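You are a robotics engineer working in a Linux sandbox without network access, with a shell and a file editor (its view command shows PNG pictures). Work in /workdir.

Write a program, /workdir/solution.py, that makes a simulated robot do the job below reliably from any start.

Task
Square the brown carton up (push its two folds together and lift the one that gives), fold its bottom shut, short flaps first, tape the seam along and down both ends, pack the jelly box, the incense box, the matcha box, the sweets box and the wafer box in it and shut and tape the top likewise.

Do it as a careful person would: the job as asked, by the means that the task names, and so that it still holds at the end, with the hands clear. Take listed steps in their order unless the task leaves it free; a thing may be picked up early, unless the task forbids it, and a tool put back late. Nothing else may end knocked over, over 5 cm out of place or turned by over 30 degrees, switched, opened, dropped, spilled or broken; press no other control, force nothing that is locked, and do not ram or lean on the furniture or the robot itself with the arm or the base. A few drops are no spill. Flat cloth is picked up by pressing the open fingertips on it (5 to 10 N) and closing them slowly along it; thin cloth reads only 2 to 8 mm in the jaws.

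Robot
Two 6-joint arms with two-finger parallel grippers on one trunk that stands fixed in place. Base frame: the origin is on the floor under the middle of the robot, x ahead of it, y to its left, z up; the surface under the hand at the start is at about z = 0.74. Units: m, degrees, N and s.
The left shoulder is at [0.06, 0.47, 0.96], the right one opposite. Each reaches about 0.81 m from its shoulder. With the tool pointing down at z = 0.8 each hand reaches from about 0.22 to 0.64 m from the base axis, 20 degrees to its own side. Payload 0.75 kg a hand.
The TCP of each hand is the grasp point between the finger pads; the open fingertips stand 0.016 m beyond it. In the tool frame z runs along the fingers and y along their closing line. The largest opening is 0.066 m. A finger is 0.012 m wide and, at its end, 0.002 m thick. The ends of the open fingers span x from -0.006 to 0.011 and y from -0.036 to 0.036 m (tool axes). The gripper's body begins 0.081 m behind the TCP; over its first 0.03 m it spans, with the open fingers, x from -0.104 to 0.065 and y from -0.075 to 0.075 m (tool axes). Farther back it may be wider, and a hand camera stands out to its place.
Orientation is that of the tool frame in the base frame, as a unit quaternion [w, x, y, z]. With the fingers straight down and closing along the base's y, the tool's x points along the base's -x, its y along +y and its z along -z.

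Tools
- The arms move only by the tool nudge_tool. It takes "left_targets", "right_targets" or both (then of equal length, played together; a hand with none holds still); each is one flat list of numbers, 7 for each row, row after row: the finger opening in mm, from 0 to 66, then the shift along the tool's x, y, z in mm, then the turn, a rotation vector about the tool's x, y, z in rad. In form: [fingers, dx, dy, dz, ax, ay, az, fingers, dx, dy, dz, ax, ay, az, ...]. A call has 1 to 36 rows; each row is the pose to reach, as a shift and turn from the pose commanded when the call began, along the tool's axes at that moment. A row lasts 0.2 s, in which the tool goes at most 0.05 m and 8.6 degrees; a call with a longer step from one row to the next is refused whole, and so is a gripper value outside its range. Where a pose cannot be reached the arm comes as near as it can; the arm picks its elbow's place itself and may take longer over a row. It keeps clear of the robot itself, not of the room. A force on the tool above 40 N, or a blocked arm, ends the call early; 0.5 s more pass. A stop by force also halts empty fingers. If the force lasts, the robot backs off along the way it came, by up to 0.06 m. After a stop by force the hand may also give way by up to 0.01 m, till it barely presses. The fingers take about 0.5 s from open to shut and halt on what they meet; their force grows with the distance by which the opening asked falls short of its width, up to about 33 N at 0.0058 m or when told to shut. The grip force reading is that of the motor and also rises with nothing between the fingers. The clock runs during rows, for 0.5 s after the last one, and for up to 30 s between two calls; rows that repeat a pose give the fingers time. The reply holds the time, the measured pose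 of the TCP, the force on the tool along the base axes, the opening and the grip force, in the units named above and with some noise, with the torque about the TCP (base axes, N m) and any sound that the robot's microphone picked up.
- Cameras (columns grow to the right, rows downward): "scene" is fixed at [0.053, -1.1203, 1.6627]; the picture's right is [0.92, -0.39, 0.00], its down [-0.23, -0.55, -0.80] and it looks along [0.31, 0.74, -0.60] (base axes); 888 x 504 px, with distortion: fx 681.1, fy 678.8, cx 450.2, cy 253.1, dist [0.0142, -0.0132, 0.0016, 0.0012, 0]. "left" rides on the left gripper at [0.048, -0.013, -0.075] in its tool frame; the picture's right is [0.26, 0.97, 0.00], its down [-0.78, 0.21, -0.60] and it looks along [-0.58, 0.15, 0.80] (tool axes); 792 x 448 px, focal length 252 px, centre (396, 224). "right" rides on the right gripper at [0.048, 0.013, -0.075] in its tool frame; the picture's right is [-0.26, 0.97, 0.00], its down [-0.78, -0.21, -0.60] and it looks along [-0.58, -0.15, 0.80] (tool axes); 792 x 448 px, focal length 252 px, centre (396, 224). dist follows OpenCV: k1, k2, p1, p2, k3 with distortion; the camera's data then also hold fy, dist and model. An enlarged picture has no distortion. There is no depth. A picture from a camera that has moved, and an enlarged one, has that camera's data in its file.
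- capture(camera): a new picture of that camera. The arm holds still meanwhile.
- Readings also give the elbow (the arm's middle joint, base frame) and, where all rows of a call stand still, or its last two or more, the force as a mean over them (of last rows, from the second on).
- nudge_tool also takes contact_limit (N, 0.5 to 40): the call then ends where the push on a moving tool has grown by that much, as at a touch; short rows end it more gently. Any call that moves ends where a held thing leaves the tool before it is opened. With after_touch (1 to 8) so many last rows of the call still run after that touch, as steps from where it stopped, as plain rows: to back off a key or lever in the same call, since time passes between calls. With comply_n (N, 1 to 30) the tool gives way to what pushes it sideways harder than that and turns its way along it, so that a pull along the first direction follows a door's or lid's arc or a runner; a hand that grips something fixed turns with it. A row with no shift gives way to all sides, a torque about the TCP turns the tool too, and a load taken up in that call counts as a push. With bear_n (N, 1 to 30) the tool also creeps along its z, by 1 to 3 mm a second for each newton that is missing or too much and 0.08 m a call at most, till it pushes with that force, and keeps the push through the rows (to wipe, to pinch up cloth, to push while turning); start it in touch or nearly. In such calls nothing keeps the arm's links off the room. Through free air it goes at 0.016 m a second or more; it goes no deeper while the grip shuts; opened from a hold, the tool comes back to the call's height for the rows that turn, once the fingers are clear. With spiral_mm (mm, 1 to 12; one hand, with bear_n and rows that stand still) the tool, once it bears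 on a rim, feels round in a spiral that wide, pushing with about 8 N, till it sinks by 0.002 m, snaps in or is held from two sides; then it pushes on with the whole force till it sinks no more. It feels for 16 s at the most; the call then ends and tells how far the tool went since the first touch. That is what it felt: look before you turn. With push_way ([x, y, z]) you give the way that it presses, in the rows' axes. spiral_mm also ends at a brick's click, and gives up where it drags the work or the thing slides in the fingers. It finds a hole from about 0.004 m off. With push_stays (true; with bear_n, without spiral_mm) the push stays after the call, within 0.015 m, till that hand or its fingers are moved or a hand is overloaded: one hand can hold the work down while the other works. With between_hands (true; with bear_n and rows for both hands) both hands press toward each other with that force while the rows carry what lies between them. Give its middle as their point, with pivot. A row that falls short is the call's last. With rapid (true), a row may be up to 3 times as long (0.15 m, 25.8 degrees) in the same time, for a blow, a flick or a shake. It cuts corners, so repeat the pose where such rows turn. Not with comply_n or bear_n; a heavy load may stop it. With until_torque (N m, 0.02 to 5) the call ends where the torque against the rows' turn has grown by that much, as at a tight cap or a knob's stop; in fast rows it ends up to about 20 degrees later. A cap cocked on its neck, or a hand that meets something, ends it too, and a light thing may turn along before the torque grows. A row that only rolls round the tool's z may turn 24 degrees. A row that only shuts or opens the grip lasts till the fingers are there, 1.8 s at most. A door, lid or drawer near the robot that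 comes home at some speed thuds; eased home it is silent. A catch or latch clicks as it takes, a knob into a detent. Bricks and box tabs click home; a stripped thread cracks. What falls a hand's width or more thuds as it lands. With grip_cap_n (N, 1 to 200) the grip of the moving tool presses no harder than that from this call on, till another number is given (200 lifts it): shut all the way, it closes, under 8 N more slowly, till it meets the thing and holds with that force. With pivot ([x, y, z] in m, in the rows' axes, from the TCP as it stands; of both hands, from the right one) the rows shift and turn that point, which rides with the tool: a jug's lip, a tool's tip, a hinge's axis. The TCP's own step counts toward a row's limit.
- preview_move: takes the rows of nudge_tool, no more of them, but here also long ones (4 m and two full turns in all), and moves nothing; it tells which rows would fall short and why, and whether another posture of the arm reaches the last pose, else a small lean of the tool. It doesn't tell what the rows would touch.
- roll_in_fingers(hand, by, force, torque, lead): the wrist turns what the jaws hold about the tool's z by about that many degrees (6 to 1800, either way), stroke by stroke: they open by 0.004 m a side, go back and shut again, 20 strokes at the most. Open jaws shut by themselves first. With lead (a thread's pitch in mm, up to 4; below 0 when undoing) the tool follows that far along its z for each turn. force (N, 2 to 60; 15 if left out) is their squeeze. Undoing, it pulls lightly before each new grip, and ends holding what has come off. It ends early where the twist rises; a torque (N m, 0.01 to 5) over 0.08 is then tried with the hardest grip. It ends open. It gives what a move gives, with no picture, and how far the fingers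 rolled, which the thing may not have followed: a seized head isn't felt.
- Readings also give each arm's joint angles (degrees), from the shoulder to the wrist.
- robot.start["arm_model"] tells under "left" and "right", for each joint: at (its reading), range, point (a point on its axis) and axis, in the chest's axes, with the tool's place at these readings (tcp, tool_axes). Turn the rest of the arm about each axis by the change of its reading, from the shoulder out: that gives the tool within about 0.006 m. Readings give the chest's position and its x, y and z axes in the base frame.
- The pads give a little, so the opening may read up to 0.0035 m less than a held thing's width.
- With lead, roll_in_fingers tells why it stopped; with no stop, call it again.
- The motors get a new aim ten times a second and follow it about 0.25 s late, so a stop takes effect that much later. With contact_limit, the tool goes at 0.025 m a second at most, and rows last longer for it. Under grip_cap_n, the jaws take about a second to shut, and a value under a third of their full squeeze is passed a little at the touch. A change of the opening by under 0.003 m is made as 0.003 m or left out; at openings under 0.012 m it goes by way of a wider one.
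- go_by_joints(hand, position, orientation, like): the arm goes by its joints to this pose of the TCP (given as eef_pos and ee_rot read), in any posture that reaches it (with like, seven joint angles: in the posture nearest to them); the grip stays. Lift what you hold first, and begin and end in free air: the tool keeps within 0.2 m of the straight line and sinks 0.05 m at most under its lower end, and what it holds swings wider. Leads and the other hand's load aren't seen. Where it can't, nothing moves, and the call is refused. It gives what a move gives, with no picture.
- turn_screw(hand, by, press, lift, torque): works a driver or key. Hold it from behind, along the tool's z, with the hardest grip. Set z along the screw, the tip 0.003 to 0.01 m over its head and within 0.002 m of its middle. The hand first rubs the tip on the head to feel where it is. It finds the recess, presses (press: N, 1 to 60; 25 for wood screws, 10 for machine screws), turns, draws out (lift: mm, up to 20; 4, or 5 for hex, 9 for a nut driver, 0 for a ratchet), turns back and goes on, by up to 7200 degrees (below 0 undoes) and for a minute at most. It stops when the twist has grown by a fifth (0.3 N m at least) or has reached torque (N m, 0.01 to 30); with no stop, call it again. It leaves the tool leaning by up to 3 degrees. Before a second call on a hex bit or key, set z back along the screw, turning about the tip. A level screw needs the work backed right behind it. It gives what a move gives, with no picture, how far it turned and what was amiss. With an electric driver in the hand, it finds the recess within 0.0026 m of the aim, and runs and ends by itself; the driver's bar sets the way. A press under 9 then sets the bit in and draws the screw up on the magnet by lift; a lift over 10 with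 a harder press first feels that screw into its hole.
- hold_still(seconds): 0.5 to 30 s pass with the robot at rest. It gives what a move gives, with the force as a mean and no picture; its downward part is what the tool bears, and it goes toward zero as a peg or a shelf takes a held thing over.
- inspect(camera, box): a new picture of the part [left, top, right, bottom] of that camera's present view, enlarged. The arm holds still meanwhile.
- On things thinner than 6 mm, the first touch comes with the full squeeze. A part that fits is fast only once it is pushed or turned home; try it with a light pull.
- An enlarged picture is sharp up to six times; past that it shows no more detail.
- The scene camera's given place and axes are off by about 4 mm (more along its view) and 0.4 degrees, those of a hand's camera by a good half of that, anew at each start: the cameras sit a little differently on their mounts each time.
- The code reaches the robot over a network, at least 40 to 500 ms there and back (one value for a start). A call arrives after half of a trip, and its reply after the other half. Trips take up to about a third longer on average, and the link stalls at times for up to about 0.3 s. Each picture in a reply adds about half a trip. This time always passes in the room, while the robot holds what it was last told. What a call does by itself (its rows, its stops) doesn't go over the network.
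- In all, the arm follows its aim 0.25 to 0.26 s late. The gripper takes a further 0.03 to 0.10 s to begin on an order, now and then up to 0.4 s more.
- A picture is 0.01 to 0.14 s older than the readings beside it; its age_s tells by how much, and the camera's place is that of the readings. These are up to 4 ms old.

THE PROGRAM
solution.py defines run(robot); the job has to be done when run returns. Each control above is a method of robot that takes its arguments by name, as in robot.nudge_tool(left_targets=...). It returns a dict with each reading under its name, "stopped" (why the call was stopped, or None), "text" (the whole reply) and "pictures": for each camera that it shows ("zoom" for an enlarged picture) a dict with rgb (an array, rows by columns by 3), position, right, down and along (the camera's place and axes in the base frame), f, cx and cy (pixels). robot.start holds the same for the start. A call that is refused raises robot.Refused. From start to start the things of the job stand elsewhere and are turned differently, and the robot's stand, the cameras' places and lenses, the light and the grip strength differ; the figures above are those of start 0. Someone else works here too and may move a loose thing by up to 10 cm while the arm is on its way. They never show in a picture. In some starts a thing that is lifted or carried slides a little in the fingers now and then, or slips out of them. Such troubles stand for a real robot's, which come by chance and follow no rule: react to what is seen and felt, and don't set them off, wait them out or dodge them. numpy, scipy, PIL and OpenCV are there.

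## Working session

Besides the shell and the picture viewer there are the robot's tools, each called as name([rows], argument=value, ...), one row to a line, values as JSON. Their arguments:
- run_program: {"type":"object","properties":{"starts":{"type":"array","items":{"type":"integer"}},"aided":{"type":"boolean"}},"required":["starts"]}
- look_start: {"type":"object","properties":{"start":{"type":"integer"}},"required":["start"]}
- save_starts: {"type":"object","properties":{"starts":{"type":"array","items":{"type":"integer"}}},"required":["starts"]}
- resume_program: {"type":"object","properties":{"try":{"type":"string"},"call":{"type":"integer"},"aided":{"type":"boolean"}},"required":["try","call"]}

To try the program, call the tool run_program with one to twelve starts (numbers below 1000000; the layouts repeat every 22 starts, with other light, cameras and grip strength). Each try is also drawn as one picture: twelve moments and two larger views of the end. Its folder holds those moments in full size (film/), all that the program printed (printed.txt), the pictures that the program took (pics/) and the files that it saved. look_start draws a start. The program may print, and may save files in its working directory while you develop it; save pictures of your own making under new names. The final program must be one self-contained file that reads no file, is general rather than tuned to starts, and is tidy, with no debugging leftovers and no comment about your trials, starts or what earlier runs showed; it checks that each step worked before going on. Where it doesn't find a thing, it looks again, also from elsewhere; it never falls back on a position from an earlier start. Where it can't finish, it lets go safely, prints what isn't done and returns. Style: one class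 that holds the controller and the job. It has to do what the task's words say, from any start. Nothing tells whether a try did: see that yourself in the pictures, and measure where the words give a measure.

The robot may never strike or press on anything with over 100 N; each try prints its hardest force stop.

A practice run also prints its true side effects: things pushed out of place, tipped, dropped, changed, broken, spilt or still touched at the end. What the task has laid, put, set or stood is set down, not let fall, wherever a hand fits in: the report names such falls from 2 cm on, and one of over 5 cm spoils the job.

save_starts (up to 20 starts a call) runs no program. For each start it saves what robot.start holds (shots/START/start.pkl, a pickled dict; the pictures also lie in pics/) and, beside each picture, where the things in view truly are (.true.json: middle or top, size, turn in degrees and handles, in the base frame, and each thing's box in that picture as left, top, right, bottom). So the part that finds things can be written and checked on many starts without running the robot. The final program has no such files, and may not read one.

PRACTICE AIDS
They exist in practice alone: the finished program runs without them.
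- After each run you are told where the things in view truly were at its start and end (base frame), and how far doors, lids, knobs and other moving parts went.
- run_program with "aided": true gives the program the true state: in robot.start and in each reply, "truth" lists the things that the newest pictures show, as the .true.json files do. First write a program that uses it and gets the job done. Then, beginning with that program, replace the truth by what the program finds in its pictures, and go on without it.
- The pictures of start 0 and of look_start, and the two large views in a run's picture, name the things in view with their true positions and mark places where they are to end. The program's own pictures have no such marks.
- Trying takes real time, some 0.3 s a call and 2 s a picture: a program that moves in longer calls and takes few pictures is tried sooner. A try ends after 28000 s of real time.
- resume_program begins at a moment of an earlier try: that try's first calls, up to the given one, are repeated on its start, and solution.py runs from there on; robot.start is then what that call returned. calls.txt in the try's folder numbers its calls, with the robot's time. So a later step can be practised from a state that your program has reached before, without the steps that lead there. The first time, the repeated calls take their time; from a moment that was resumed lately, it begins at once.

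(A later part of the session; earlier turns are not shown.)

```bash
cd /workdir && cat src/b_control.py
```

```text
class Packer:
    """The controller of both arms and their cameras, and the job."""

    def __init__(self, robot):
        self.robot = robot
        self.reply = robot.start
        self.random = np.random.default_rng(0)
        self.things, self.boxes, self.searched, self.cramped = {}, {}, {}, False
        self.flats, self.sightings, self.recalibrated = [], [], False
        self.lying = self.standing = self.carton = self.height = None
        self.seen, self.taped, self.one_strip, self.sounds = False, False, False, []
        self.gun, self.gun_home, self.gun_out = None, None, False
        self.gun_in_hand = held_gun(GUN_IN_HAND)
        self.scene_error = np.eye(4)
        self.tints = {camera: np.zeros((0, 2)) for camera in HANDS + ('scene',)}
        self.arms = {}
        for hand in HANDS:
            joints, camera = self.read_joints(hand), robot.start['pictures'][hand]
            self.arms[hand] = SimpleNamespace(
                joints=joints, rub=np.zeros(6), command=self.read_tool(hand), exact=False,
                opening=WIDE, load=[], origin=None, errors=np.zeros(18),
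                mount=inverse(self.read_tool(hand)) @ camera_frame(camera))

    # ------------------------------------------------------------ readings and kinematics

    def read_joints(self, hand):
        return np.delete(vec(*self.reply[hand + '_joint angles']), 2)

    def read_tool(self, hand):
        rotation = Rotation.from_quat(np.roll(self.reply[hand + '_ee_rot'], -1)).as_matrix()
        return pose(self.reply[hand + '_eef_pos'], rotation)

    def read_opening(self, hand):
        return self.reply[hand + '_opening']

    @staticmethod
    def base_error(hand, errors):
        return pose(SHOULDER[hand] + errors[9:12], spin(errors[6:9])) @ pose(-SHOULDER[hand])

    def true_tool(self, hand, joints, errors=None):
        """Where the tool truly is when the joints read like this."""
        errors = self.arms[hand].errors if errors is None else errors
        return self.base_error(hand, errors) @ links(hand, joints + errors[:6])[2]

    def aim(self, hand):
        return self.true_tool(hand, self.arms[hand].joints)

    def tool(self, hand):
        joints = self.read_joints(hand)
        return self.true_tool(hand, joints) @ inverse(links(hand, joints)[2]) @ self.read_tool(hand)

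    def postures(self, hand, tool):
        errors = self.arms[hand].errors
        return [joints - errors[:6]
                for joints in solve(hand, inverse(self.base_error(hand, errors)) @ tool)]

    def trace(self, hand, joints, poses):
        """The postures that follow the poses from this one on, or None where there is a break."""
        path, least = [], min(slack(hand, joints) - 0.5, 0)
        for tool in poses:
            options = self.postures(hand, tool)
            if not options:
                return None
            nearest = min(options, key=lambda option: np.abs(option - joints).max())
            if np.abs(nearest - joints).max() > 70 or slack(hand, nearest) < least:
                return None
            joints = nearest
            path.append(joints)
        return path

    def entry(self, hand, way):
        """The slack along a way of poses and the posture in which it is best begun."""
        options = []
        for joints in self.postures(hand, way[0]):
            path = self.trace(hand, joints, filled(way))
            if path:
                least = min(min(slack(hand, q), abs(q[4])) for q in path)
                travel = np.abs(joints - self.arms[hand].joints).max()
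                options.append((min(least, 12) - travel / 60, least, joints))
        return max(options, key=lambda option: option[0])[1:] if options else (-1, None)

    # ------------------------------------------------------------ motion

    def call(self, control, **arguments):
        try:
            reply = getattr(self.robot, control)(**arguments)
        except self.robot.Refused as refusal:
            raise RuntimeError(f'{control} was refused: {refusal}') from refusal
        if 'left_eef_pos' in reply:
            self.reply = reply
        for heard in re.findall(r'heard: (.*)', reply['text']):
            self.sounds += heard.split(', ')
        return reply

    def wait(self, seconds):
        self.call('hold_still', seconds=seconds)

    @staticmethod
    def command_for(hand, joints, rub):
        """The posture to ask for, so that the soft joints come to rest in the given one."""
        return joints - sag(hand, joints) + rub * JOINT_FRICTION

    def lose_track(self, hand):
        """After a stop the robot holds the measured pose instead of the one asked for."""
        arm = self.arms[hand]
        arm.joints, arm.command, arm.exact = self.read_joints(hand), self.read_tool(hand), False

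    def jump(self, hand, joints):
        """Go to a posture by the joints, which also ties the commanded pose down again."""
        arm = self.arms[hand]
        rub = np.clip(arm.rub + (joints - arm.joints) / 0.15, -1, 1)
        asked = self.command_for(hand, joints, rub)
        command = links(hand, asked)[2]
        reply = self.call('go_by_joints', hand=hand, position=command[:3, 3].tolist(),
                          orientation=np.roll(Rotation.from_matrix(command[:3, :3]).as_quat(),
                                              1).tolist(),
                          like=np.insert(asked, 2, 0).tolist())
        if reply['stopped']:
            self.lose_track(hand)
            raise RuntimeError(f'the {hand} arm was stopped: {reply["stopped"]}')
        arm.joints, arm.rub, arm.command, arm.exact = joints, rub, command, True

    def play(self, paths, **options):
        """Run through equally long lists of postures, a row of 0.2 s for each."""
        last = {hand: (self.arms[hand].joints, self.arms[hand].command) for hand in paths}
        rubs = {hand: self.arms[hand].rub for hand in paths}
        begin, rows = {hand: last[hand][1] for hand in paths}, []
        for postures in zip(*paths.values()):
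            commands = {}
            for hand, joints in zip(paths, postures):
                rubs[hand] = np.clip(rubs[hand] + (joints - last[hand][0]) / 0.15, -1, 1)
                commands[hand] = links(hand, self.command_for(hand, joints, rubs[hand]))[2]
            count = max(steps(last[hand][1], commands[hand], 0.048, 8.3) for hand in paths)
            rows += zip(*(between(last[hand][1], commands[hand], count) for hand in paths))
            last = {hand: (joints, commands[hand]) for hand, joints in zip(paths, postures)}
        while rows:
            done = self.send(begin, rows[:36], options)
            begin, rows = dict(zip(paths, rows[done - 1])), rows[done:]
        for hand in paths:
            arm = self.arms[hand]
            (arm.joints, arm.command), arm.rub = last[hand], rubs[hand]

    def send(self, begin, rows, options):
        """Send rows of poses for the hands that are commanded to begin, and tell how many ran."""
        targets = {hand + '_targets': [
            float(value) for shift, turn in (offset(begin[hand], tool) for tool in poses)
            for value in (self.arms[hand].opening * 1000, *shift * 1000, *np.radians(turn))]
            for hand, poses in zip(begin, zip(*rows))}
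        reply = self.call('nudge_tool', **targets, **options)
        if not reply['stopped'] and 'out of reach' not in reply['text']:
            return len(rows)
        short = re.search(r'row (\d+):[^;]*; short by ([\d.]+) m and ([\d.]+) deg', reply['text'])
        if reply['stopped'] or not short or float(short[2]) > 0.006 or float(short[3]) > 5:
            for hand in begin:
                self.lose_track(hand)
            raise RuntimeError(f'a move was cut short: {reply["stopped"] or "out of reach"}')
        for hand in begin:
            self.arms[hand].exact = False
        return min(int(short[1]), len(rows), key=lambda count: sum(
            steps(tool, self.read_tool(hand), 0.002, 1) for hand, tool in zip(begin, rows[count - 1])))

    def follow(self, ways, speed=0.12, turn=30, hold=0, **options):
        """Move the hands together in straight lines through their lists of poses."""
        ways = {hand: [self.aim(hand)] + list(way) for hand, way in ways.items()}
        counts = np.max([[steps(a, b, speed * 0.2, turn * 0.2) for a, b in zip(way, way[1:])]
                         for way in ways.values()], axis=0)
        paths = {}
        for hand, way in ways.items():
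            poses = [tool for a, b, count in zip(way, way[1:], counts)
                     for tool in between(a, b, count)]
            path = self.trace(hand, self.arms[hand].joints, poses)
            if path is None:
                raise RuntimeError(f'the {hand} hand cannot reach {way[-1][:3, 3].round(3)}')
            paths[hand] = path + path[-1:] * hold
        self.play(paths, **options)

    def move(self, hand, *way, **options):
        self.follow({hand: way}, **options)

    def shift(self, hand, by, **options):
        self.move(hand, shifted(self.aim(hand), by), **options)

    def grip(self, hand, opening, **options):
        self.arms[hand].opening = opening
        self.play({hand: [self.arms[hand].joints] * 3}, **options)
        return self.read_opening(hand)

    # ------------------------------------------------------------ ways through free air

    def hulls(self, hand, joints, opening):
        upper, fore, _ = links(hand, joints)
        tool = self.true_tool(hand, joints)
        return ([apply(upper, UPPER_ARM_HULL), apply(fore, FOREARM_HULL)]
                + [apply(tool, hull) for hull in hand_hulls(hand, round(opening, 3))])

    def arm_points(self, hand, joints, opening=None):
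        arm = self.arms[hand]
        load = placed(self.true_tool(hand, joints), arm.load)
        return np.concatenate(self.hulls(hand, joints, arm.opening if opening is None else opening)
                              + [outline_points([p], 4) for p in load])

    def obstacles(self, *ignored):
        return [p for name, shape in self.things.items() if name not in ignored for p in shape]

    def room_for_load(self, hand, joints):
        """How far the thing in a hand keeps from the robot's body and the hand's own upper arm."""
        if not self.arms[hand].load:
            return math.inf
        load = placed(self.true_tool(hand, joints), self.arms[hand].load)
        return min(room_to_body(outline_points(load, 3)),
                   distance(apply(links(hand, joints)[0], UPPER_ARM_HULL), load) - 0.02)

    def room_for(self, hand, opening=None, ignored=(), alone=False):
        """A function that tells how much room the arm has in a posture."""
        other = cKDTree(self.arm_points(OTHER[hand], HOME if alone else self.arms[OTHER[hand]].joints))
        obstacles = [thickened(p) for p in self.obstacles(*ignored)]

        def room(joints):
            points = self.arm_points(hand, joints, opening)
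            return min(points[:, 2].min() - TABLE, distance(points, obstacles),
                       other.query(points, distance_upper_bound=0.1)[0].min() - 0.025,
                       slack(hand, joints) / 250, self.room_for_load(hand, joints))
        return room

    def is_open(self, hand, way, opening, ignored=(), least=0.002):
        """Whether the hand can follow the way with room to spare, once the other is at home."""
        if not all(self.postures(hand, tool) for tool in way):
            return False
        spare, joints = self.entry(hand, way)
        room = self.room_for(hand, opening, ignored, alone=True)
        return spare > 1 and all(room(q) >= least
                                 for q in reversed(self.trace(hand, joints, filled(way))))

    def joint_line(self, hand, a, b):
        """Postures from a to b, close enough for one row each."""
        count = math.ceil(max(np.abs(b - a)[3:].max() / 8, np.abs(b - a)[:3].sum() / 6, 1))
        return list(np.linspace(a, b, count + 1)[1:])

    def route(self, hand, goal):
        """The corners of a short way to the goal posture that touches nothing."""
        start, room = self.arms[hand].joints, self.room_for(hand)
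        ends = [(self.true_tool(hand, joints), room(joints)) for joints in (start, goal)]

        def is_free(joints):
            place = self.true_tool(hand, joints)[:3, 3]
            return room(joints) >= min(0.02, *(has - 0.003 + 0.15 * norm(place - tool[:3, 3])
                                               for tool, has in ends))

        nodes = [start, goal]
        for joints, (tool, _) in zip((start, goal), ends):
            inward = unit((SHOULDER[hand] - tool[:3, 3]) * (1, 1, 0))
            for by in (0.06 * Z, 0.14 * Z, 0.1 * Z + 0.08 * inward, 0.22 * Z + 0.15 * inward,
                       -0.08 * tool[:3, 2]):
                nodes += self.trace(hand, joints, [shifted(tool, by)]) or []
            nodes += [np.r_[joints[0], HOME[1:3], joints[3:]], np.r_[HOME[:3], joints[3:]]]
        nodes += [start + (goal - start) * self.random.uniform()
                  + self.random.normal((0, -20, 0, 0, 0, 0), 20) for _ in range(25)]
        nodes[2:] = [joints for joints in nodes[2:] if abs(joints[4]) > 12]
        queue, reached = [(0.0, 0.0, (0,))], set()
        weights = vec(1, 1, 1, 0.5, 0.6, 0.3)
        while queue:
            _, cost, trail = heapq.heappop(queue)
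            here = nodes[trail[-1]]
            if trail[-1] in reached or len(trail) > 1 and not all(
                    map(is_free, reversed(self.joint_line(hand, nodes[trail[-2]], here)))):
                continue
            if trail[-1] == 1:
                return [nodes[k] for k in trail]
            reached.add(trail[-1])
            for k in set(range(len(nodes))) - reached:
                further = cost + norm((nodes[k] - here) * weights) + 5
                heapq.heappush(queue, (further + norm((goal - nodes[k]) * weights), further,
                                       trail + (k,)))
        raise RuntimeError(f'there is no free way for the {hand} arm')

    def travel(self, hand, goal, opening=None):
        """Go through free air to a posture, by another way if the robot balks at the first."""
        arm = self.arms[hand]
        arm.opening = arm.opening if opening is None else opening
        try:
            self.run_route(hand, self.route(hand, goal))
        except RuntimeError:
            if self.reply['stopped']:
                raise
            for posture in (np.r_[HOME[:3], arm.joints[3:]], np.r_[HOME[:3], goal[3:]], goal):
                self.run_route(hand, self.route(hand, posture))
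        if not arm.load and abs(self.read_opening(hand) - arm.opening) > 0.004:
            self.grip(hand, arm.opening)

    def run_route(self, hand, corners):
        self.play({hand: [joints for a, b in zip(corners, corners[1:])
                          for joints in self.joint_line(hand, a, b)] + corners[-1:]})
        if np.abs(self.read_joints(hand) - corners[-1]).max() > 8:
            self.lose_track(hand)
            self.jump(hand, corners[-1])
        elif not self.arms[hand].exact:
            with contextlib.suppress(RuntimeError):
                self.jump(hand, corners[-1])

    def enter(self, ways, opening=None):
        """Bring each hand to the first pose of its way, in a posture that can follow the way."""
        postures = {hand: self.entry(hand, way)[1] for hand, way in ways.items()}
        for hand, joints in postures.items():
            if joints is None:
                raise RuntimeError(f'the way from {ways[hand][0][:3, 3].round(3)} is out of '
                                   f'reach for the {hand} hand')
        for hand, joints in postures.items():
            self.travel(hand, joints, opening)

    def go_home(self, *hands, posture=HOME):
        for hand in hands:
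            if np.abs(self.arms[hand].joints - posture).max() > 1:
                self.travel(hand, posture)

    def withdraw(self, hand):
        """Take a hand back and up, away from what it may touch."""
        tool = self.aim(hand)
        back, inward = -tool[:3, 2], unit((SHOULDER[hand] - tool[:3, 3]) * (1, 1, 0))
        for by in (0.08 * unit(back + Z), 0.08 * unit(back + Z + inward), 0.05 * Z, 0.04 * back):
            if self.trace(hand, self.arms[hand].joints, between(tool, shifted(tool, by), 4)):
                return self.shift(hand, by, speed=0.08)
        return None

    def set_down(self, hand):
        """Bring what a hand holds back to where it was taken, or else straight down."""
        arm = self.arms[hand]
        try:
            if steps(self.aim(hand), arm.origin, 0.015, 10) > 1:
                self.enter({hand: [shifted(arm.origin, 0.05 * Z), arm.origin]})
            self.move(hand, arm.origin, speed=0.06, hold=1)
        except RuntimeError:
            lowest = outline_points(placed(self.aim(hand), arm.load))[:, 2].min()
            with contextlib.suppress(RuntimeError):
                self.shift(hand, min(TABLE - lowest, 0) * Z, speed=0.025, contact_limit=12)

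    def let_go(self, hand):
        """Open the fingers, once what they hold has been set down."""
        arm = self.arms[hand]
        if arm.load and self.read_opening(hand) > 0.01:
            self.set_down(hand)
        arm.load = []
        self.grip(hand, min(self.read_opening(hand) + 0.016, WIDE), grip_cap_n=200)

    def recover(self, trouble):
        """Let go of all but the tape gun, and take both hands away from the work."""
        print('Trouble:', trouble)
        for hand in HANDS:
            with contextlib.suppress(RuntimeError):
                if hand == 'left' or not self.has_gun():
                    self.let_go(hand)
        for hand in HANDS:
            with contextlib.suppress(RuntimeError):
                if self.room_for(hand)(self.arms[hand].joints) < 0.015:
                    self.withdraw(hand)

    # ------------------------------------------------------------ cameras

    def true_camera(self, hand, joints, given, errors=None):
        """Where a hand's camera truly is, from the place that the robot gives for it."""
        errors = self.arms[hand].errors if errors is None else errors
        return (self.true_tool(hand, joints, errors) @ inverse(links(hand, joints)[2]) @ given
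                @ pose(errors[15:], spin(errors[12:15])))

    def picture(self, camera):
        """A new picture, with the camera's true place and the arms masked out."""
        shot = self.call('capture', camera=camera)['pictures'][camera]
        view = SimpleNamespace(
            name=camera, given=camera_frame(shot), pose=camera_frame(shot), rgb=shot['rgb'],
            focal=vec(shot['f'], shot.get('fy', shot['f'])), centre=vec(shot['cx'], shot['cy']),
            dist=shot.get('dist'))
        if camera in HANDS:
            view.joints = self.read_joints(camera)
            view.pose = self.true_camera(camera, view.joints, view.given)
        else:
            view.pose = self.scene_error @ view.given
        hulls = []
        for hand in HANDS:
            pieces = self.hulls(hand, self.read_joints(hand), max(self.read_opening(hand), 0))
            hulls += pieces[:6] if hand == camera else pieces
        develop(view, hulls)
        if len(self.tints[camera]) < 4000:
            self.tints[camera] = np.r_[self.tints[camera], table_tints(view, self.obstacles('room'))]
        view.table = commonest(self.tints[camera])
        return view

    def viewpoints(self, hand, target, way, pitch, reach, spread=1.0, count=60, wide=None):
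        """Free postures in which the camera looks at the target, each with its distance from
        the wish to look toward the bearing way, down by pitch and from so far away.
        The picture's width lies about along the bearing wide, if that is given."""
        mount, room, found = self.arms[hand].mount, self.room_for(hand), []
        sight = axes(vec(0, -0.48, 1), X)
        for _ in range(count * 30):
            miss = self.random.normal(0, spread, 3)
            down = np.clip(pitch + 8 * miss[1], 30, 89)
            ray = heading(way + 15 * miss[0]) * cos(down) - Z * sin(down)
            eye = target - ray * reach * (1 + 0.07 * miss[2])
            roll = self.random.uniform(0, 360)
            roll = roll if wide is None else wide + 180 * (roll > 180) + 12 * spread * cos(2 * roll)
            camera = pose(eye, axes(ray, heading(roll)) @ sight.T)
            found += [(norm(miss), joints) for joints in self.postures(hand, camera @ inverse(mount))
                      if abs(joints[4]) > 15 and slack(hand, joints) > 6 and room(joints) > 0.024]
            if len(found) >= count:
                break
        return found

    def look(self, hand, target, way, pitch, reach, spread=1.0, wide=None):
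        """Take a picture of the target with a hand's camera."""
        arm = self.arms[hand]
        options = (self.viewpoints(hand, target, way, pitch, reach, spread, wide=wide)
                   or self.viewpoints(hand, target, way, pitch, reach * 1.3, 3.0))
        if not options:
            raise RuntimeError(f'the {hand} hand finds no place from which to look')
        _, joints = min(options, key=lambda o: o[0] / spread + np.abs(o[1] - arm.joints).max() / 60)
        self.travel(hand, joints, None if arm.load else WIDE)
        return self.picture(hand)

    def overviews(self, *targets):
        """Pictures of the table from ever other places, each hand at home before the next."""
        self.go_home(*HANDS, posture=ASIDE)
        yield self.picture('scene')
        for target in targets:
            for hand in sorted(HANDS, key=lambda hand: norm(target - SHOULDER[hand])):
                self.go_home(OTHER[hand])
                yield self.look(hand, target, bearing(target - SHOULDER[hand]), 60, 0.45, 1.5)
```

```bash
cd /workdir && cat src/c_calibrate.py && cat src/e_boxes.py
```

```text
    # ------------------------------------------------------------ calibration

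    def find_flat(self, views):
        """Where on the table the views show the flat carton, or None."""
        _, rough = search(lying_carton, vec(0.45, -0.2, 0), (0.2, 0.4, 90), (0.016, 0.016, 7), views)
        turned = vec(*rough[:2] + WIDTH * heading(rough[2])[:2], rough[2] + 180)
        options = []
        for guess in (rough, turned):
            score, guess = search(lying_carton, guess, (0.024, 0.024, 8), (0.004, 0.004, 1.5), views)
            found = fit(lying_carton, guess, (0.01, 0.01, 3), views, windows=(0.008, 0.005))
            options.append((found.share * found.tried, score, found.values))
        _, score, values = max(options, key=lambda option: option[0])
        return vec(*values[:2], wrap(values[2])) if score > 0.2 else None

    @staticmethod
    def sight_flat(view, flat, rough):
        """The turn about the camera and the shift by which the flat carton seems to be moved."""
        shape, eye = lying_carton(flat), view.pose[:3, 3]

        def motion(values):
            return pose(eye + values[3:], spin(values[:3])) @ pose(-eye)
        guess = np.zeros(6)
        if rough:
            tilts = np.arange(-9, 9.1, 1.0)
            turns = [np.r_[view.pose[:3, :3] @ turn, 0, 0, 0]
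                     for turn in itertools.product(tilts, tilts, tilts[1::2])]
            guess = turns[colour_scores(view, shape, [], np.array(list(map(motion, turns))),
                                        0.007).argmax()]
        return fit(lambda values: placed(motion(values), shape), guess, (3,) * 3 + (0.02,) * 3, [view],
                   windows=(0.012, 0.008, 0.005, 0.004, 0.003) if rough else (0.005, 0.004, 0.003))

    def adjust(self, sightings, flats):
        """Fit the errors of both arms, and the carton's places, to the sightings of it."""
        spread = np.r_[np.tile(np.repeat((1, 3, 0.5, 0.005, 0.25, 0.0022), 3), 2),
                       np.tile((0.03, 0.03, 3), len(flats))]
        middle = np.r_[np.zeros(36), np.ravel(flats)]
        floor = np.diag(np.repeat((0.08, 0.0005), 3) ** 2)
        weights = [np.linalg.cholesky(np.linalg.inv(2 * np.linalg.inv(seen.information) + floor)).T
                   for seen in sightings]

        def residuals(scaled):
            values, result = middle + scaled * spread, []
            for seen, weight in zip(sightings, weights):
                errors = values[:36].reshape(2, 18)[HANDS.index(seen.hand)]
                motion = (seen.pose @ inverse(self.true_camera(seen.hand, seen.joints, seen.given, errors))
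                          @ level(*values[36:].reshape(-1, 3)[seen.round]) @ inverse(level(*seen.flat)))
                eye = seen.pose[:3, 3]
                miss = weight @ (np.r_[spin_of(motion[:3, :3]), apply(motion, eye) - eye] - seen.values)
                result.append(miss / (1 + miss @ miss / 25) ** 0.25)
            return np.concatenate(result + [scaled])
        solution = least_squares(residuals, np.zeros(len(middle)), max_nfev=15)
        values = middle + solution.x * spread
        for hand, errors in zip(HANDS, values[:36].reshape(2, 18)):
            self.arms[hand].errors = errors
        return list(values[36:].reshape(-1, 3))

    def calibrate(self, flat, count):
        """Learn the arms' errors from so many new views of the flat carton, and give the views."""
        self.note_lying(vec(*flat[:3], FLAT))
        self.flats.append(flat[:3])
        views = self.gauge_views(count)
        for rough in (not self.sightings, False, False):
            sightings = []
            for view in views:
                view.pose = self.true_camera(view.name, view.joints, view.given)
                found = self.sight_flat(view, self.flats[-1], rough)
                if found.tried > 60 and found.share > 0.6:
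                    sightings.append(SimpleNamespace(
                        hand=view.name, joints=view.joints, given=view.given, pose=view.pose,
                        round=len(self.flats) - 1, flat=self.flats[-1], values=found.values,
                        information=found.information))
            self.flats = self.adjust(self.sightings + sightings, self.flats)
        for hand in HANDS:
            if sum(seen.hand == hand for seen in sightings) < count / 2:
                raise RuntimeError(f'the {hand} camera did not see the flat carton often enough')
        self.sightings += sightings
        self.note_lying(vec(*self.flats[-1], FLAT))
        return views

    def gauge_views(self, count):
        """So many pictures of the flat carton from each hand, in postures that differ much."""
        target, views = lying(*self.flats[-1], FLAT)[:3, 3], []
        for hand in HANDS:
            self.go_home(OTHER[hand])
            options = self.viewpoints(hand, target, bearing(target - SHOULDER[hand]), 58, 0.38, 2.5, 140)
            options = [joints for _, joints in sorted(options, key=lambda option: option[0])[:80]]
            chosen = options[:1]
            while 0 < len(chosen) < count:
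                chosen.append(max(options, key=lambda q: min(norm((q - p) * (2, 2, 2, 1, 1.5, 0.5))
                                                             for p in chosen)))
            while chosen:
                ways = [np.abs(joints - self.arms[hand].joints).max() for joints in chosen]
                self.travel(hand, chosen.pop(int(np.argmin(ways))), WIDE)
                views.append(self.picture(hand))
        for view in views:
            view.table = commonest(self.tints[view.name])
        return views

    def survey(self):
        """Find the flat carton, learn the arms' errors on it, and find the card."""
        self.things = {'room': [part(level(0.5, -0.2, 0), (0.6, 1.4, 0.16)),
                                part(level(0.81, -0.25, 0), (0.36, 1.0, 0.54))]}
        for view in self.overviews(vec(0.45, -0.3, TABLE), vec(0.45, -0.1, TABLE)):
            flat = self.find_flat([view])
            if flat is not None:
                break
        else:
            raise RuntimeError('the flat carton was not found')
        views = self.calibrate(flat, 9)
        if view.name == 'scene':
            self.scene_error = level(*self.flats[-1]) @ inverse(level(*flat)) @ self.scene_error
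        card = search(standing_card, vec(0.72, -0.25, 0), (0.12, 0.33, 18), (0.015, 0.03, 6), views)[1]
        score, card = search(standing_card, card, (0.015, 0.03, 6), (0.005, 0.006, 2), views)
        if score > 0.5:
            self.things['card'] = standing_card(card)

    def find_things(self):
        self.find_gun()
        self.find_boxes()
        del self.things['room']

    def spot_gun(self, view, place, reach, turn, least=0.9):
        """Note where the view shows the gun near a place, and tell whether it does."""
        guess = vec(*place[:2, 3], bearing(place[:, 0]))
        found = locate(lying_gun, guess, (reach, reach, turn), [view], self.obstacles('gun', 'room'))
        if found.score < 0.2 or found.share < 0.55 or found.score + found.share < least:
            return False
        self.note_gun(level(*found.values, TABLE + GUN_HEIGHT))
        return True

    def tip_gun_over(self, view, guess):
        """If the gun is seen to stand on its edge, turn it by its roll to lie as it did."""
        others = self.obstacles('gun', 'room')
        found = locate(standing_gun, guess, (0.22, 0.22, 180), [view], others)
        if found.score < 0.4 or found.share < 0.5:
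            return False
        handle, yaw = vec(*found.values[:2], TABLE + 0.03), found.values[2]
        views = [view, self.look('right', handle, wrap(yaw + 90, 180), 55, 0.4, 1.0, yaw)]
        found, rival = (locate(model, found.values, (0.024, 0.024, 180), views, others)
                        for model in (standing_gun, lying_gun))
        if found.score < max(rival.score, 0.6):
            return False
        self.things['gun'], ground = standing_gun(found.values), level(*found.values, TABLE)
        pivot, ways = ground @ pose(0.027 * Y), []
        for tilt, facing in itertools.product((0, 20, 40, -20), (X, -X)):
            pinch = about_y(-tilt) @ leaning(facing, 0)
            pinch = tips_at(vec(0.125, -0.027, 0.06) - 0.027 * pinch[:, 2], pinch)
            arc = [pivot @ pose((0, 0, 0), spin(-turned * X)) @ pinch for turned in (0, 20, 40, 58)]
            ways.append([arc[0] @ pose(-0.07 * Z), *arc, arc[-1] @ pose(-0.06 * Z)])
        way = self.best_way('right', ways, WIDE, 'gun')
        self.enter({'right': way}, WIDE)
        self.move('right', way[1], speed=0.06)
        self.grip('right', 0, grip_cap_n=200)
        self.move('right', *way[2:5], speed=0.05, turn=20)
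        self.grip('right', WIDE)
        self.move('right', way[5], speed=0.04)
        self.note_gun(shifted(ground @ pose(0.06 * Y), GUN_HEIGHT * Z))
        return True

    def find_gun(self):
        """Find where the gun lies, from afar and then from close by."""
        self.go_home('left')
        self.things.pop('gun', None)
        last = -0.62 if self.gun is None else self.gun[1, 3]
        for y, turn in ((last, 60), (-0.74, 60), (-0.5, 180), (-0.68, 180), (-0.35, 180), (-0.2, 180),
                        (-0.05, 180)):
            view = self.look('right', vec(0.46, y, TABLE), 0, 80, 0.42, 0.7, 0)
            if (self.spot_gun(view, level(0.42, y, 0), 0.22, turn, 0.78)
                    or self.gun_out and self.tip_gun_over(view, vec(0.42, y, 0))):
                yaw = bearing(self.gun[:, 0])
                view = self.look('right', apply(self.gun, 0.08 * X), yaw, 80, 0.27, 0.7, yaw)
                if self.spot_gun(view, self.gun, 0.06, 24):
                    return
                del self.things['gun']
        raise RuntimeError('the tape gun was not found')

    # ------------------------------------------------------------ the boxes on the table

    def note_box(self, name, size, values, base=TABLE):
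        self.boxes[name] = SimpleNamespace(size=size, values=values, base=base,
                                           frame=level(*values, base + size[2] / 2))
        self.things[name] = [part(self.boxes[name].frame, size)]

    def spot_box(self, name, views, guess, reach, base=TABLE, sizes=None):
        """Note where the views show a box, flat or on its side, and tell whether they do."""
        length, width, height = BOXES[name]
        others, options = self.obstacles(name, 'room'), []
        for size in sizes or ((length, width, height), (length, height, width)):
            model = functools.partial(lying_box, name, size, base=base)
            found = locate(model, guess, reach, views, others)
            apart = distance(outline_points(model(found.values), 3), others) > -0.008
            foreseen = reach[0] < 0.05 and size == self.boxes[name].size
            if (apart and found.tried > (18 if base > TABLE else 25)
                    and found.score > (0.14 if foreseen or base > TABLE else 0.3)
                    and found.share > (0.3 if foreseen else 0.55)
                    and found.score + found.share > (0.6 if base > TABLE else 0.72)):
                options.append((found.share - 0.15 * (size[2] > size[1]), size, found.values))
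                if found.share > 0.8:
                    break
        if options:
            self.note_box(name, *max(options, key=lambda option: option[0])[1:], base)
        return bool(options)

    def box_views(self, missing):
        """Pictures of where the missing boxes last were and next to that, then of all the table."""
        for aside in (0, 0, -0.07, 0.07):
            places = [self.boxes[name].frame[:3, 3] for name in missing if name in self.boxes]
            if places:
                target = np.mean(places, axis=0) + aside * Y
                hand = 'left' if target[1] > -0.1 else 'right'
                self.go_home(OTHER[hand])
                yield self.look(hand, target, bearing(target - SHOULDER[hand]), 72, 0.38, 0.8, 0)
        yield from self.overviews(*(vec(x, y, TABLE) for x, y in (
            (0.45, 0.08), (0.55, -0.1), (0.33, 0.1), (0.55, 0.2))))

    def find_boxes(self):
        """Search the table afresh for all boxes that are not in the carton."""
        missing = [name for name in BOXES if not self.is_inside(name)]
        self.go_home(*HANDS)
        for name in missing:
            self.things.pop(name, None)
        for view in self.box_views(missing):
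            for name in tuple(missing):
                if self.spot_box(name, [view], vec(0.48, 0, 0), (0.28, 0.42, 90)):
                    missing.remove(name)
            if not missing:
                return
        raise RuntimeError(f'the {missing[0]} box was not found')

    def review_boxes(self, hand, name):
        """Look at a box and its neighbours from close by, and tell whether it is still there.

        If it does not show, it is searched for, and what that search finds is then believed.
        """
        view, place = self.picture(hand), self.boxes[name].values
        for other, box in list(self.boxes.items()):
            if (other != name and other in self.things and box.base == TABLE
                    and norm((box.values - place)[:2]) < 0.13):
                self.spot_box(other, [view], box.values, (0.012, 0.012, 0), sizes=[box.size])
        if (self.spot_box(name, [view], place, (0.036, 0.036, 30))
                or name in self.searched and norm((self.searched[name] - place)[:2]) < 0.007):
            return True
        self.find_boxes()
        self.searched[name] = self.boxes[name].values
        return False

    @staticmethod
    def box_grips():
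        """Tool poses that take a box by its long sides, in its frame, the plainest first."""
        leans = sorted(itertools.product((0, 12, -12, 24, -24, 35, 45), (0, 5, -5)),
                       key=lambda lean: abs(lean[0]) + 6 * abs(lean[1]))
        return [tips_at(0.002 * Z, about_z(turn) @ spin(roll * X) @ leaning(X, tilt), 0.012)
                for tilt, roll in leans for turn in (0, 180)]

    @staticmethod
    def box_way(tool):
        """The way to a tool pose at a box, from where the camera sees it well."""
        return [shifted(tool, 0.09 * unit(0.5 * Z - tool[:3, 2])), tool]

    def jaws_for(self, name):
        return min(self.boxes[name].size[1] + (0.012 if self.cramped else 0.016), WIDE)

    def can_hold(self, hand, name, values, grip):
        """Whether the hand can come to a box that lies at x, y, yaw and lift it.

        Where it is cramped, the fingers' sloping backs may nudge a neighbour.
        """
        tool = level(*values, self.boxes[name].frame[2, 3]) @ grip
        return self.is_open(hand, self.box_way(tool) + [shifted(tool, 0.07 * Z)],
                            self.jaws_for(name) - 0.012 * self.cramped, (name,))

    def room_at(self, name, values):
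        """How far a box would lie from the other things at x, y, yaw."""
        return distance(outline_points(lying_box(name, self.boxes[name].size, values), 5), self.obstacles(name))

    def is_vacant(self, name, values):
        return self.room_at(name, values) > 0.01

    def plan_shift(self, name, hands, places):
        """A hand, a grip and one of the places, so that the box can be carried there."""
        for hand in hands:
            held = list(itertools.islice((grip for grip in self.box_grips() if self.can_hold(
                hand, name, self.boxes[name].values, grip)), 8))
            for grip, place, turn in itertools.product(held, places, (0, 180)):
                if self.can_hold(hand, name, place + (0, 0, turn), grip):
                    return functools.partial(self.shift_box, name, hand, grip, place + (0, 0, turn))
        return None

    def plan_direct(self, name):
        return self.is_vacant(name, SLOTS[name]) and self.plan_shift(name, ['left'], [SLOTS[name]])

    def plan_relay(self, name):
        """Carry a box to a free place at which the left hand takes it from straight above."""
        place = self.boxes[name].values
        if place[1] < 0.12 and (not self.is_vacant(name, SLOTS[name]) or self.plan_direct(name)):
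            return None
        stops = [vec(x, y, yaw) for x, y in ((0.35, 0.02), (0.39, 0.03), (0.32, -0.01), (0.33, 0.06),
                                             (0.42, 0.06), (0.38, 0.09), (0.46, 0.09))
                 for yaw in (-50, 55, 0, 90, 25, -25)]
        return self.plan_shift(name, HANDS, [
            stop for stop in stops if self.is_vacant(name, stop)
            and any(self.can_hold('left', name, stop, grip) for grip in self.box_grips()[:2])])

    def rake_ways(self, hand, name, tilt, pull):
        """An opening, and ways on which the upper finger presses on a box and draws it along."""
        box = self.boxes[name]
        out = unit((box.frame[:3, 3] - SHOULDER[hand]) * (1, 1, 0))
        opening = min((box.size[2] - 0.011) / sin(tilt), 0.05)
        shares = np.abs(out @ box.frame[:3, :2]) + 1e-6
        edge = (np.divide(box.size[:2], 2) / shares).min() + 0.006 * shares.min() / shares.max()
        tip = (box.frame[:3, 3] + Z * (box.size[2] / 2 - 0.005)
               + out * min(opening * cos(tilt) - 0.004 - edge, 0.006))
        middle = tip - (out * cos(tilt) + Z * sin(tilt)) * opening / 2
        rotations = [axes(out * sin(tilt) - Z * cos(tilt), side * cross(Z, out)) for side in (1, -1)]
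        tools = [tips_at(middle - 0.003 * turn[:, 0], turn, 0.016) for turn in rotations]
        return opening, [[shifted(tool, by) for by in (0.065 * Z - 0.05 * out, 0.02 * Z - 0.008 * out,
                                                       0 * Z, pull, pull + 0.065 * Z - 0.02 * out)]
                         for tool in tools]

    def can_take(self, name, values):
        return any(self.can_hold(hand, name, values, grip) for hand in HANDS for grip in self.box_grips())

    def plan_rake(self, name):
        """Draw a box that cannot be gripped where it lies to a better place."""
        def remoteness(values):
            return min(norm((values + 0.07 * end * heading(values[2]) - SHOULDER[hand])[:2])
                       + 0.008 * SIDE[hand] for hand in HANDS for end in (1, -1))

        def is_clear(pull):
            return (place[0] + pull[0] > 0.33 and place[1] + pull[1] < max(place[1], 0.2)
                    and self.room_at(name, place + pull) > 0.012
                    and all(self.room_at(name, place + pull * done) > least for done in np.arange(1, 8) / 8))

        place = self.boxes[name].values
        if self.can_take(name, place):
            return None
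        least, options = min(self.room_at(name, place) - 0.002, 0.008), []
        for hand, length, aside in itertools.product(HANDS, (0.04, 0.07, 0.1, 0.13, 0.16), range(-96, 97, 12)):
            pull = length * heading(bearing(SHOULDER[hand] - place) + aside)
            if norm((SHOULDER[hand] - place)[:2]) < 0.75 and is_clear(pull):
                options.append((max(remoteness(place + pull), 0.5) + length * (0.8 - 0.5 * cos(aside)),
                                hand, pull))
        options.sort(key=lambda option: option[0])
        for _, hand, pull in itertools.chain(
                (option for option in options[:40] if self.can_take(name, place + 0.85 * option[2])),
                (option for option in options if remoteness(place + option[2]) < remoteness(place) - 0.02)):
            for tilt in (30, 38, 45, 52):
                opening, ways = self.rake_ways(hand, name, tilt, pull)
                for way in ways:
                    if self.is_open(hand, way, opening, [name]):
                        return functools.partial(self.rake_box, name, hand, way, opening)
        return None

    def is_unmoved(self, hand, name):
        """Look at a box, and tell whether it lies where it was thought to."""
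        before = self.boxes[name].frame
        self.look(hand, before[:3, 3], bearing(before[:3, 3] - SHOULDER[hand]), 50, 0.25, 0.6)
        return self.review_boxes(hand, name) and steps(before, self.boxes[name].frame, 0.007, 6) == 1

    def rake_box(self, name, hand, way, opening):
        self.go_home(OTHER[hand])
        if self.is_unmoved(hand, name):
            self.enter({hand: way}, opening)
            self.move(hand, way[1])
            self.move(hand, *way[2:4], speed=0.04)
            self.note_box(name, self.boxes[name].size,
                          self.boxes[name].values + 0.9 * (way[3] - way[2])[:3, 3])
            self.move(hand, way[4])
            self.is_unmoved(hand, name)

    def take_box(self, hand, name, grip):
        """Grip a box unless it has moved. A steep hand looks at it on the way down."""
        self.go_home(OTHER[hand])
        steep, planned = grip[2, 2] < -cos(30), self.boxes[name].frame
        if not steep and not self.is_unmoved(hand, name):
            return False
        way = self.box_way(self.boxes[name].frame @ grip)
        self.enter({hand: way + [shifted(way[-1], 0.07 * Z)]}, self.jaws_for(name))
        for station in (1, 3):
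            if steep and not (self.review_boxes(hand, name)
                              and steps(planned, self.boxes[name].frame, 0.012, 9) == 1):
                return False
            self.move(hand, between(*self.box_way(self.boxes[name].frame @ grip), 4)[station],
                      speed=0.08, hold=1)
        self.hold_box(hand, name)
        return True

    def hold_box(self, hand, name):
        self.grip(hand, 0, grip_cap_n=8)
        self.check_hold(hand, name)
        del self.things[name]
        self.arms[hand].load = [part(inverse(self.aim(hand)) @ self.boxes[name].frame, self.boxes[name].size)]
        self.arms[hand].origin = self.aim(hand)

    def check_hold(self, hand, name):
        if not -0.008 < self.read_opening(hand) - self.boxes[name].size[1] < 0.008:
            raise RuntimeError(f'the {name} box is not in the fingers')

    def leave_box(self, hand, name, place):
        self.arms[hand].load = []
        self.note_box(name, self.boxes[name].size, place)
        self.grip(hand, self.jaws_for(name), grip_cap_n=200)
        self.move(hand, self.box_way(self.aim(hand))[0])
        if self.aim(hand)[2, 2] < -cos(30):
            self.review_boxes(hand, name)
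        else:
            self.is_unmoved(hand, name)

    def shift_box(self, name, hand, grip, place):
        if self.take_box(hand, name, grip):
            tool = level(*place, self.boxes[name].frame[2, 3]) @ grip
            self.shift(hand, 0.07 * Z, speed=0.1)
            self.enter({hand: [shifted(tool, 0.07 * Z), tool, self.box_way(tool)[0]]})
            self.check_hold(hand, name)
            self.move(hand, tool, speed=0.07, hold=1)
            self.leave_box(hand, name, place)

    def is_parked(self, name):
        miss = self.boxes[name].values - SLOTS[name]
        return abs(miss[0]) < 0.007 and abs(miss[1]) < 0.02 and abs(wrap(miss[2], 180)) < 8

    def plan_parking(self, names, failures):
        """The plainest step that helps one of these boxes along, and has not failed too often."""
        neighbours = [other for other in self.boxes if other in self.things and other not in names
                      and not self.is_inside(other)
                      and any(norm((self.boxes[other].values - self.boxes[name].values)[:2]) < 0.12
                              for name in names)]
        choices = [*itertools.product((self.plan_direct, self.plan_relay, self.plan_rake), names),
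                   *itertools.product([self.plan_relay], neighbours)]
        for planner, name in sorted(choices, key=lambda choice: failures[choice] // 3):
            step = planner(name)
            if step:
                failures[self.plan_direct, name] += 3 * (name in neighbours)
                failures[planner, name] += 1
                return step
        if self.cramped:
            raise RuntimeError(f'the {names[0]} box cannot be reached')
        self.cramped = True
        return self.plan_parking(names, failures)

    def park_boxes(self):
        """Set the boxes side by side, out of the carton's way and within easy reach."""
        failures = collections.Counter()
        for _ in range(30):
            names = sorted((name for name in BOXES if not (self.is_inside(name) or self.is_parked(name))),
                           key=lambda name: norm(self.boxes[name].frame[:3, 3] - SHOULDER['left']))
            self.cramped = False
            if not names:
                return
            try:
                self.plan_parking(names, failures)()
            except RuntimeError as trouble:
                self.recover(trouble)
                self.find_boxes()
        raise RuntimeError('the boxes could not be set aside')
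```

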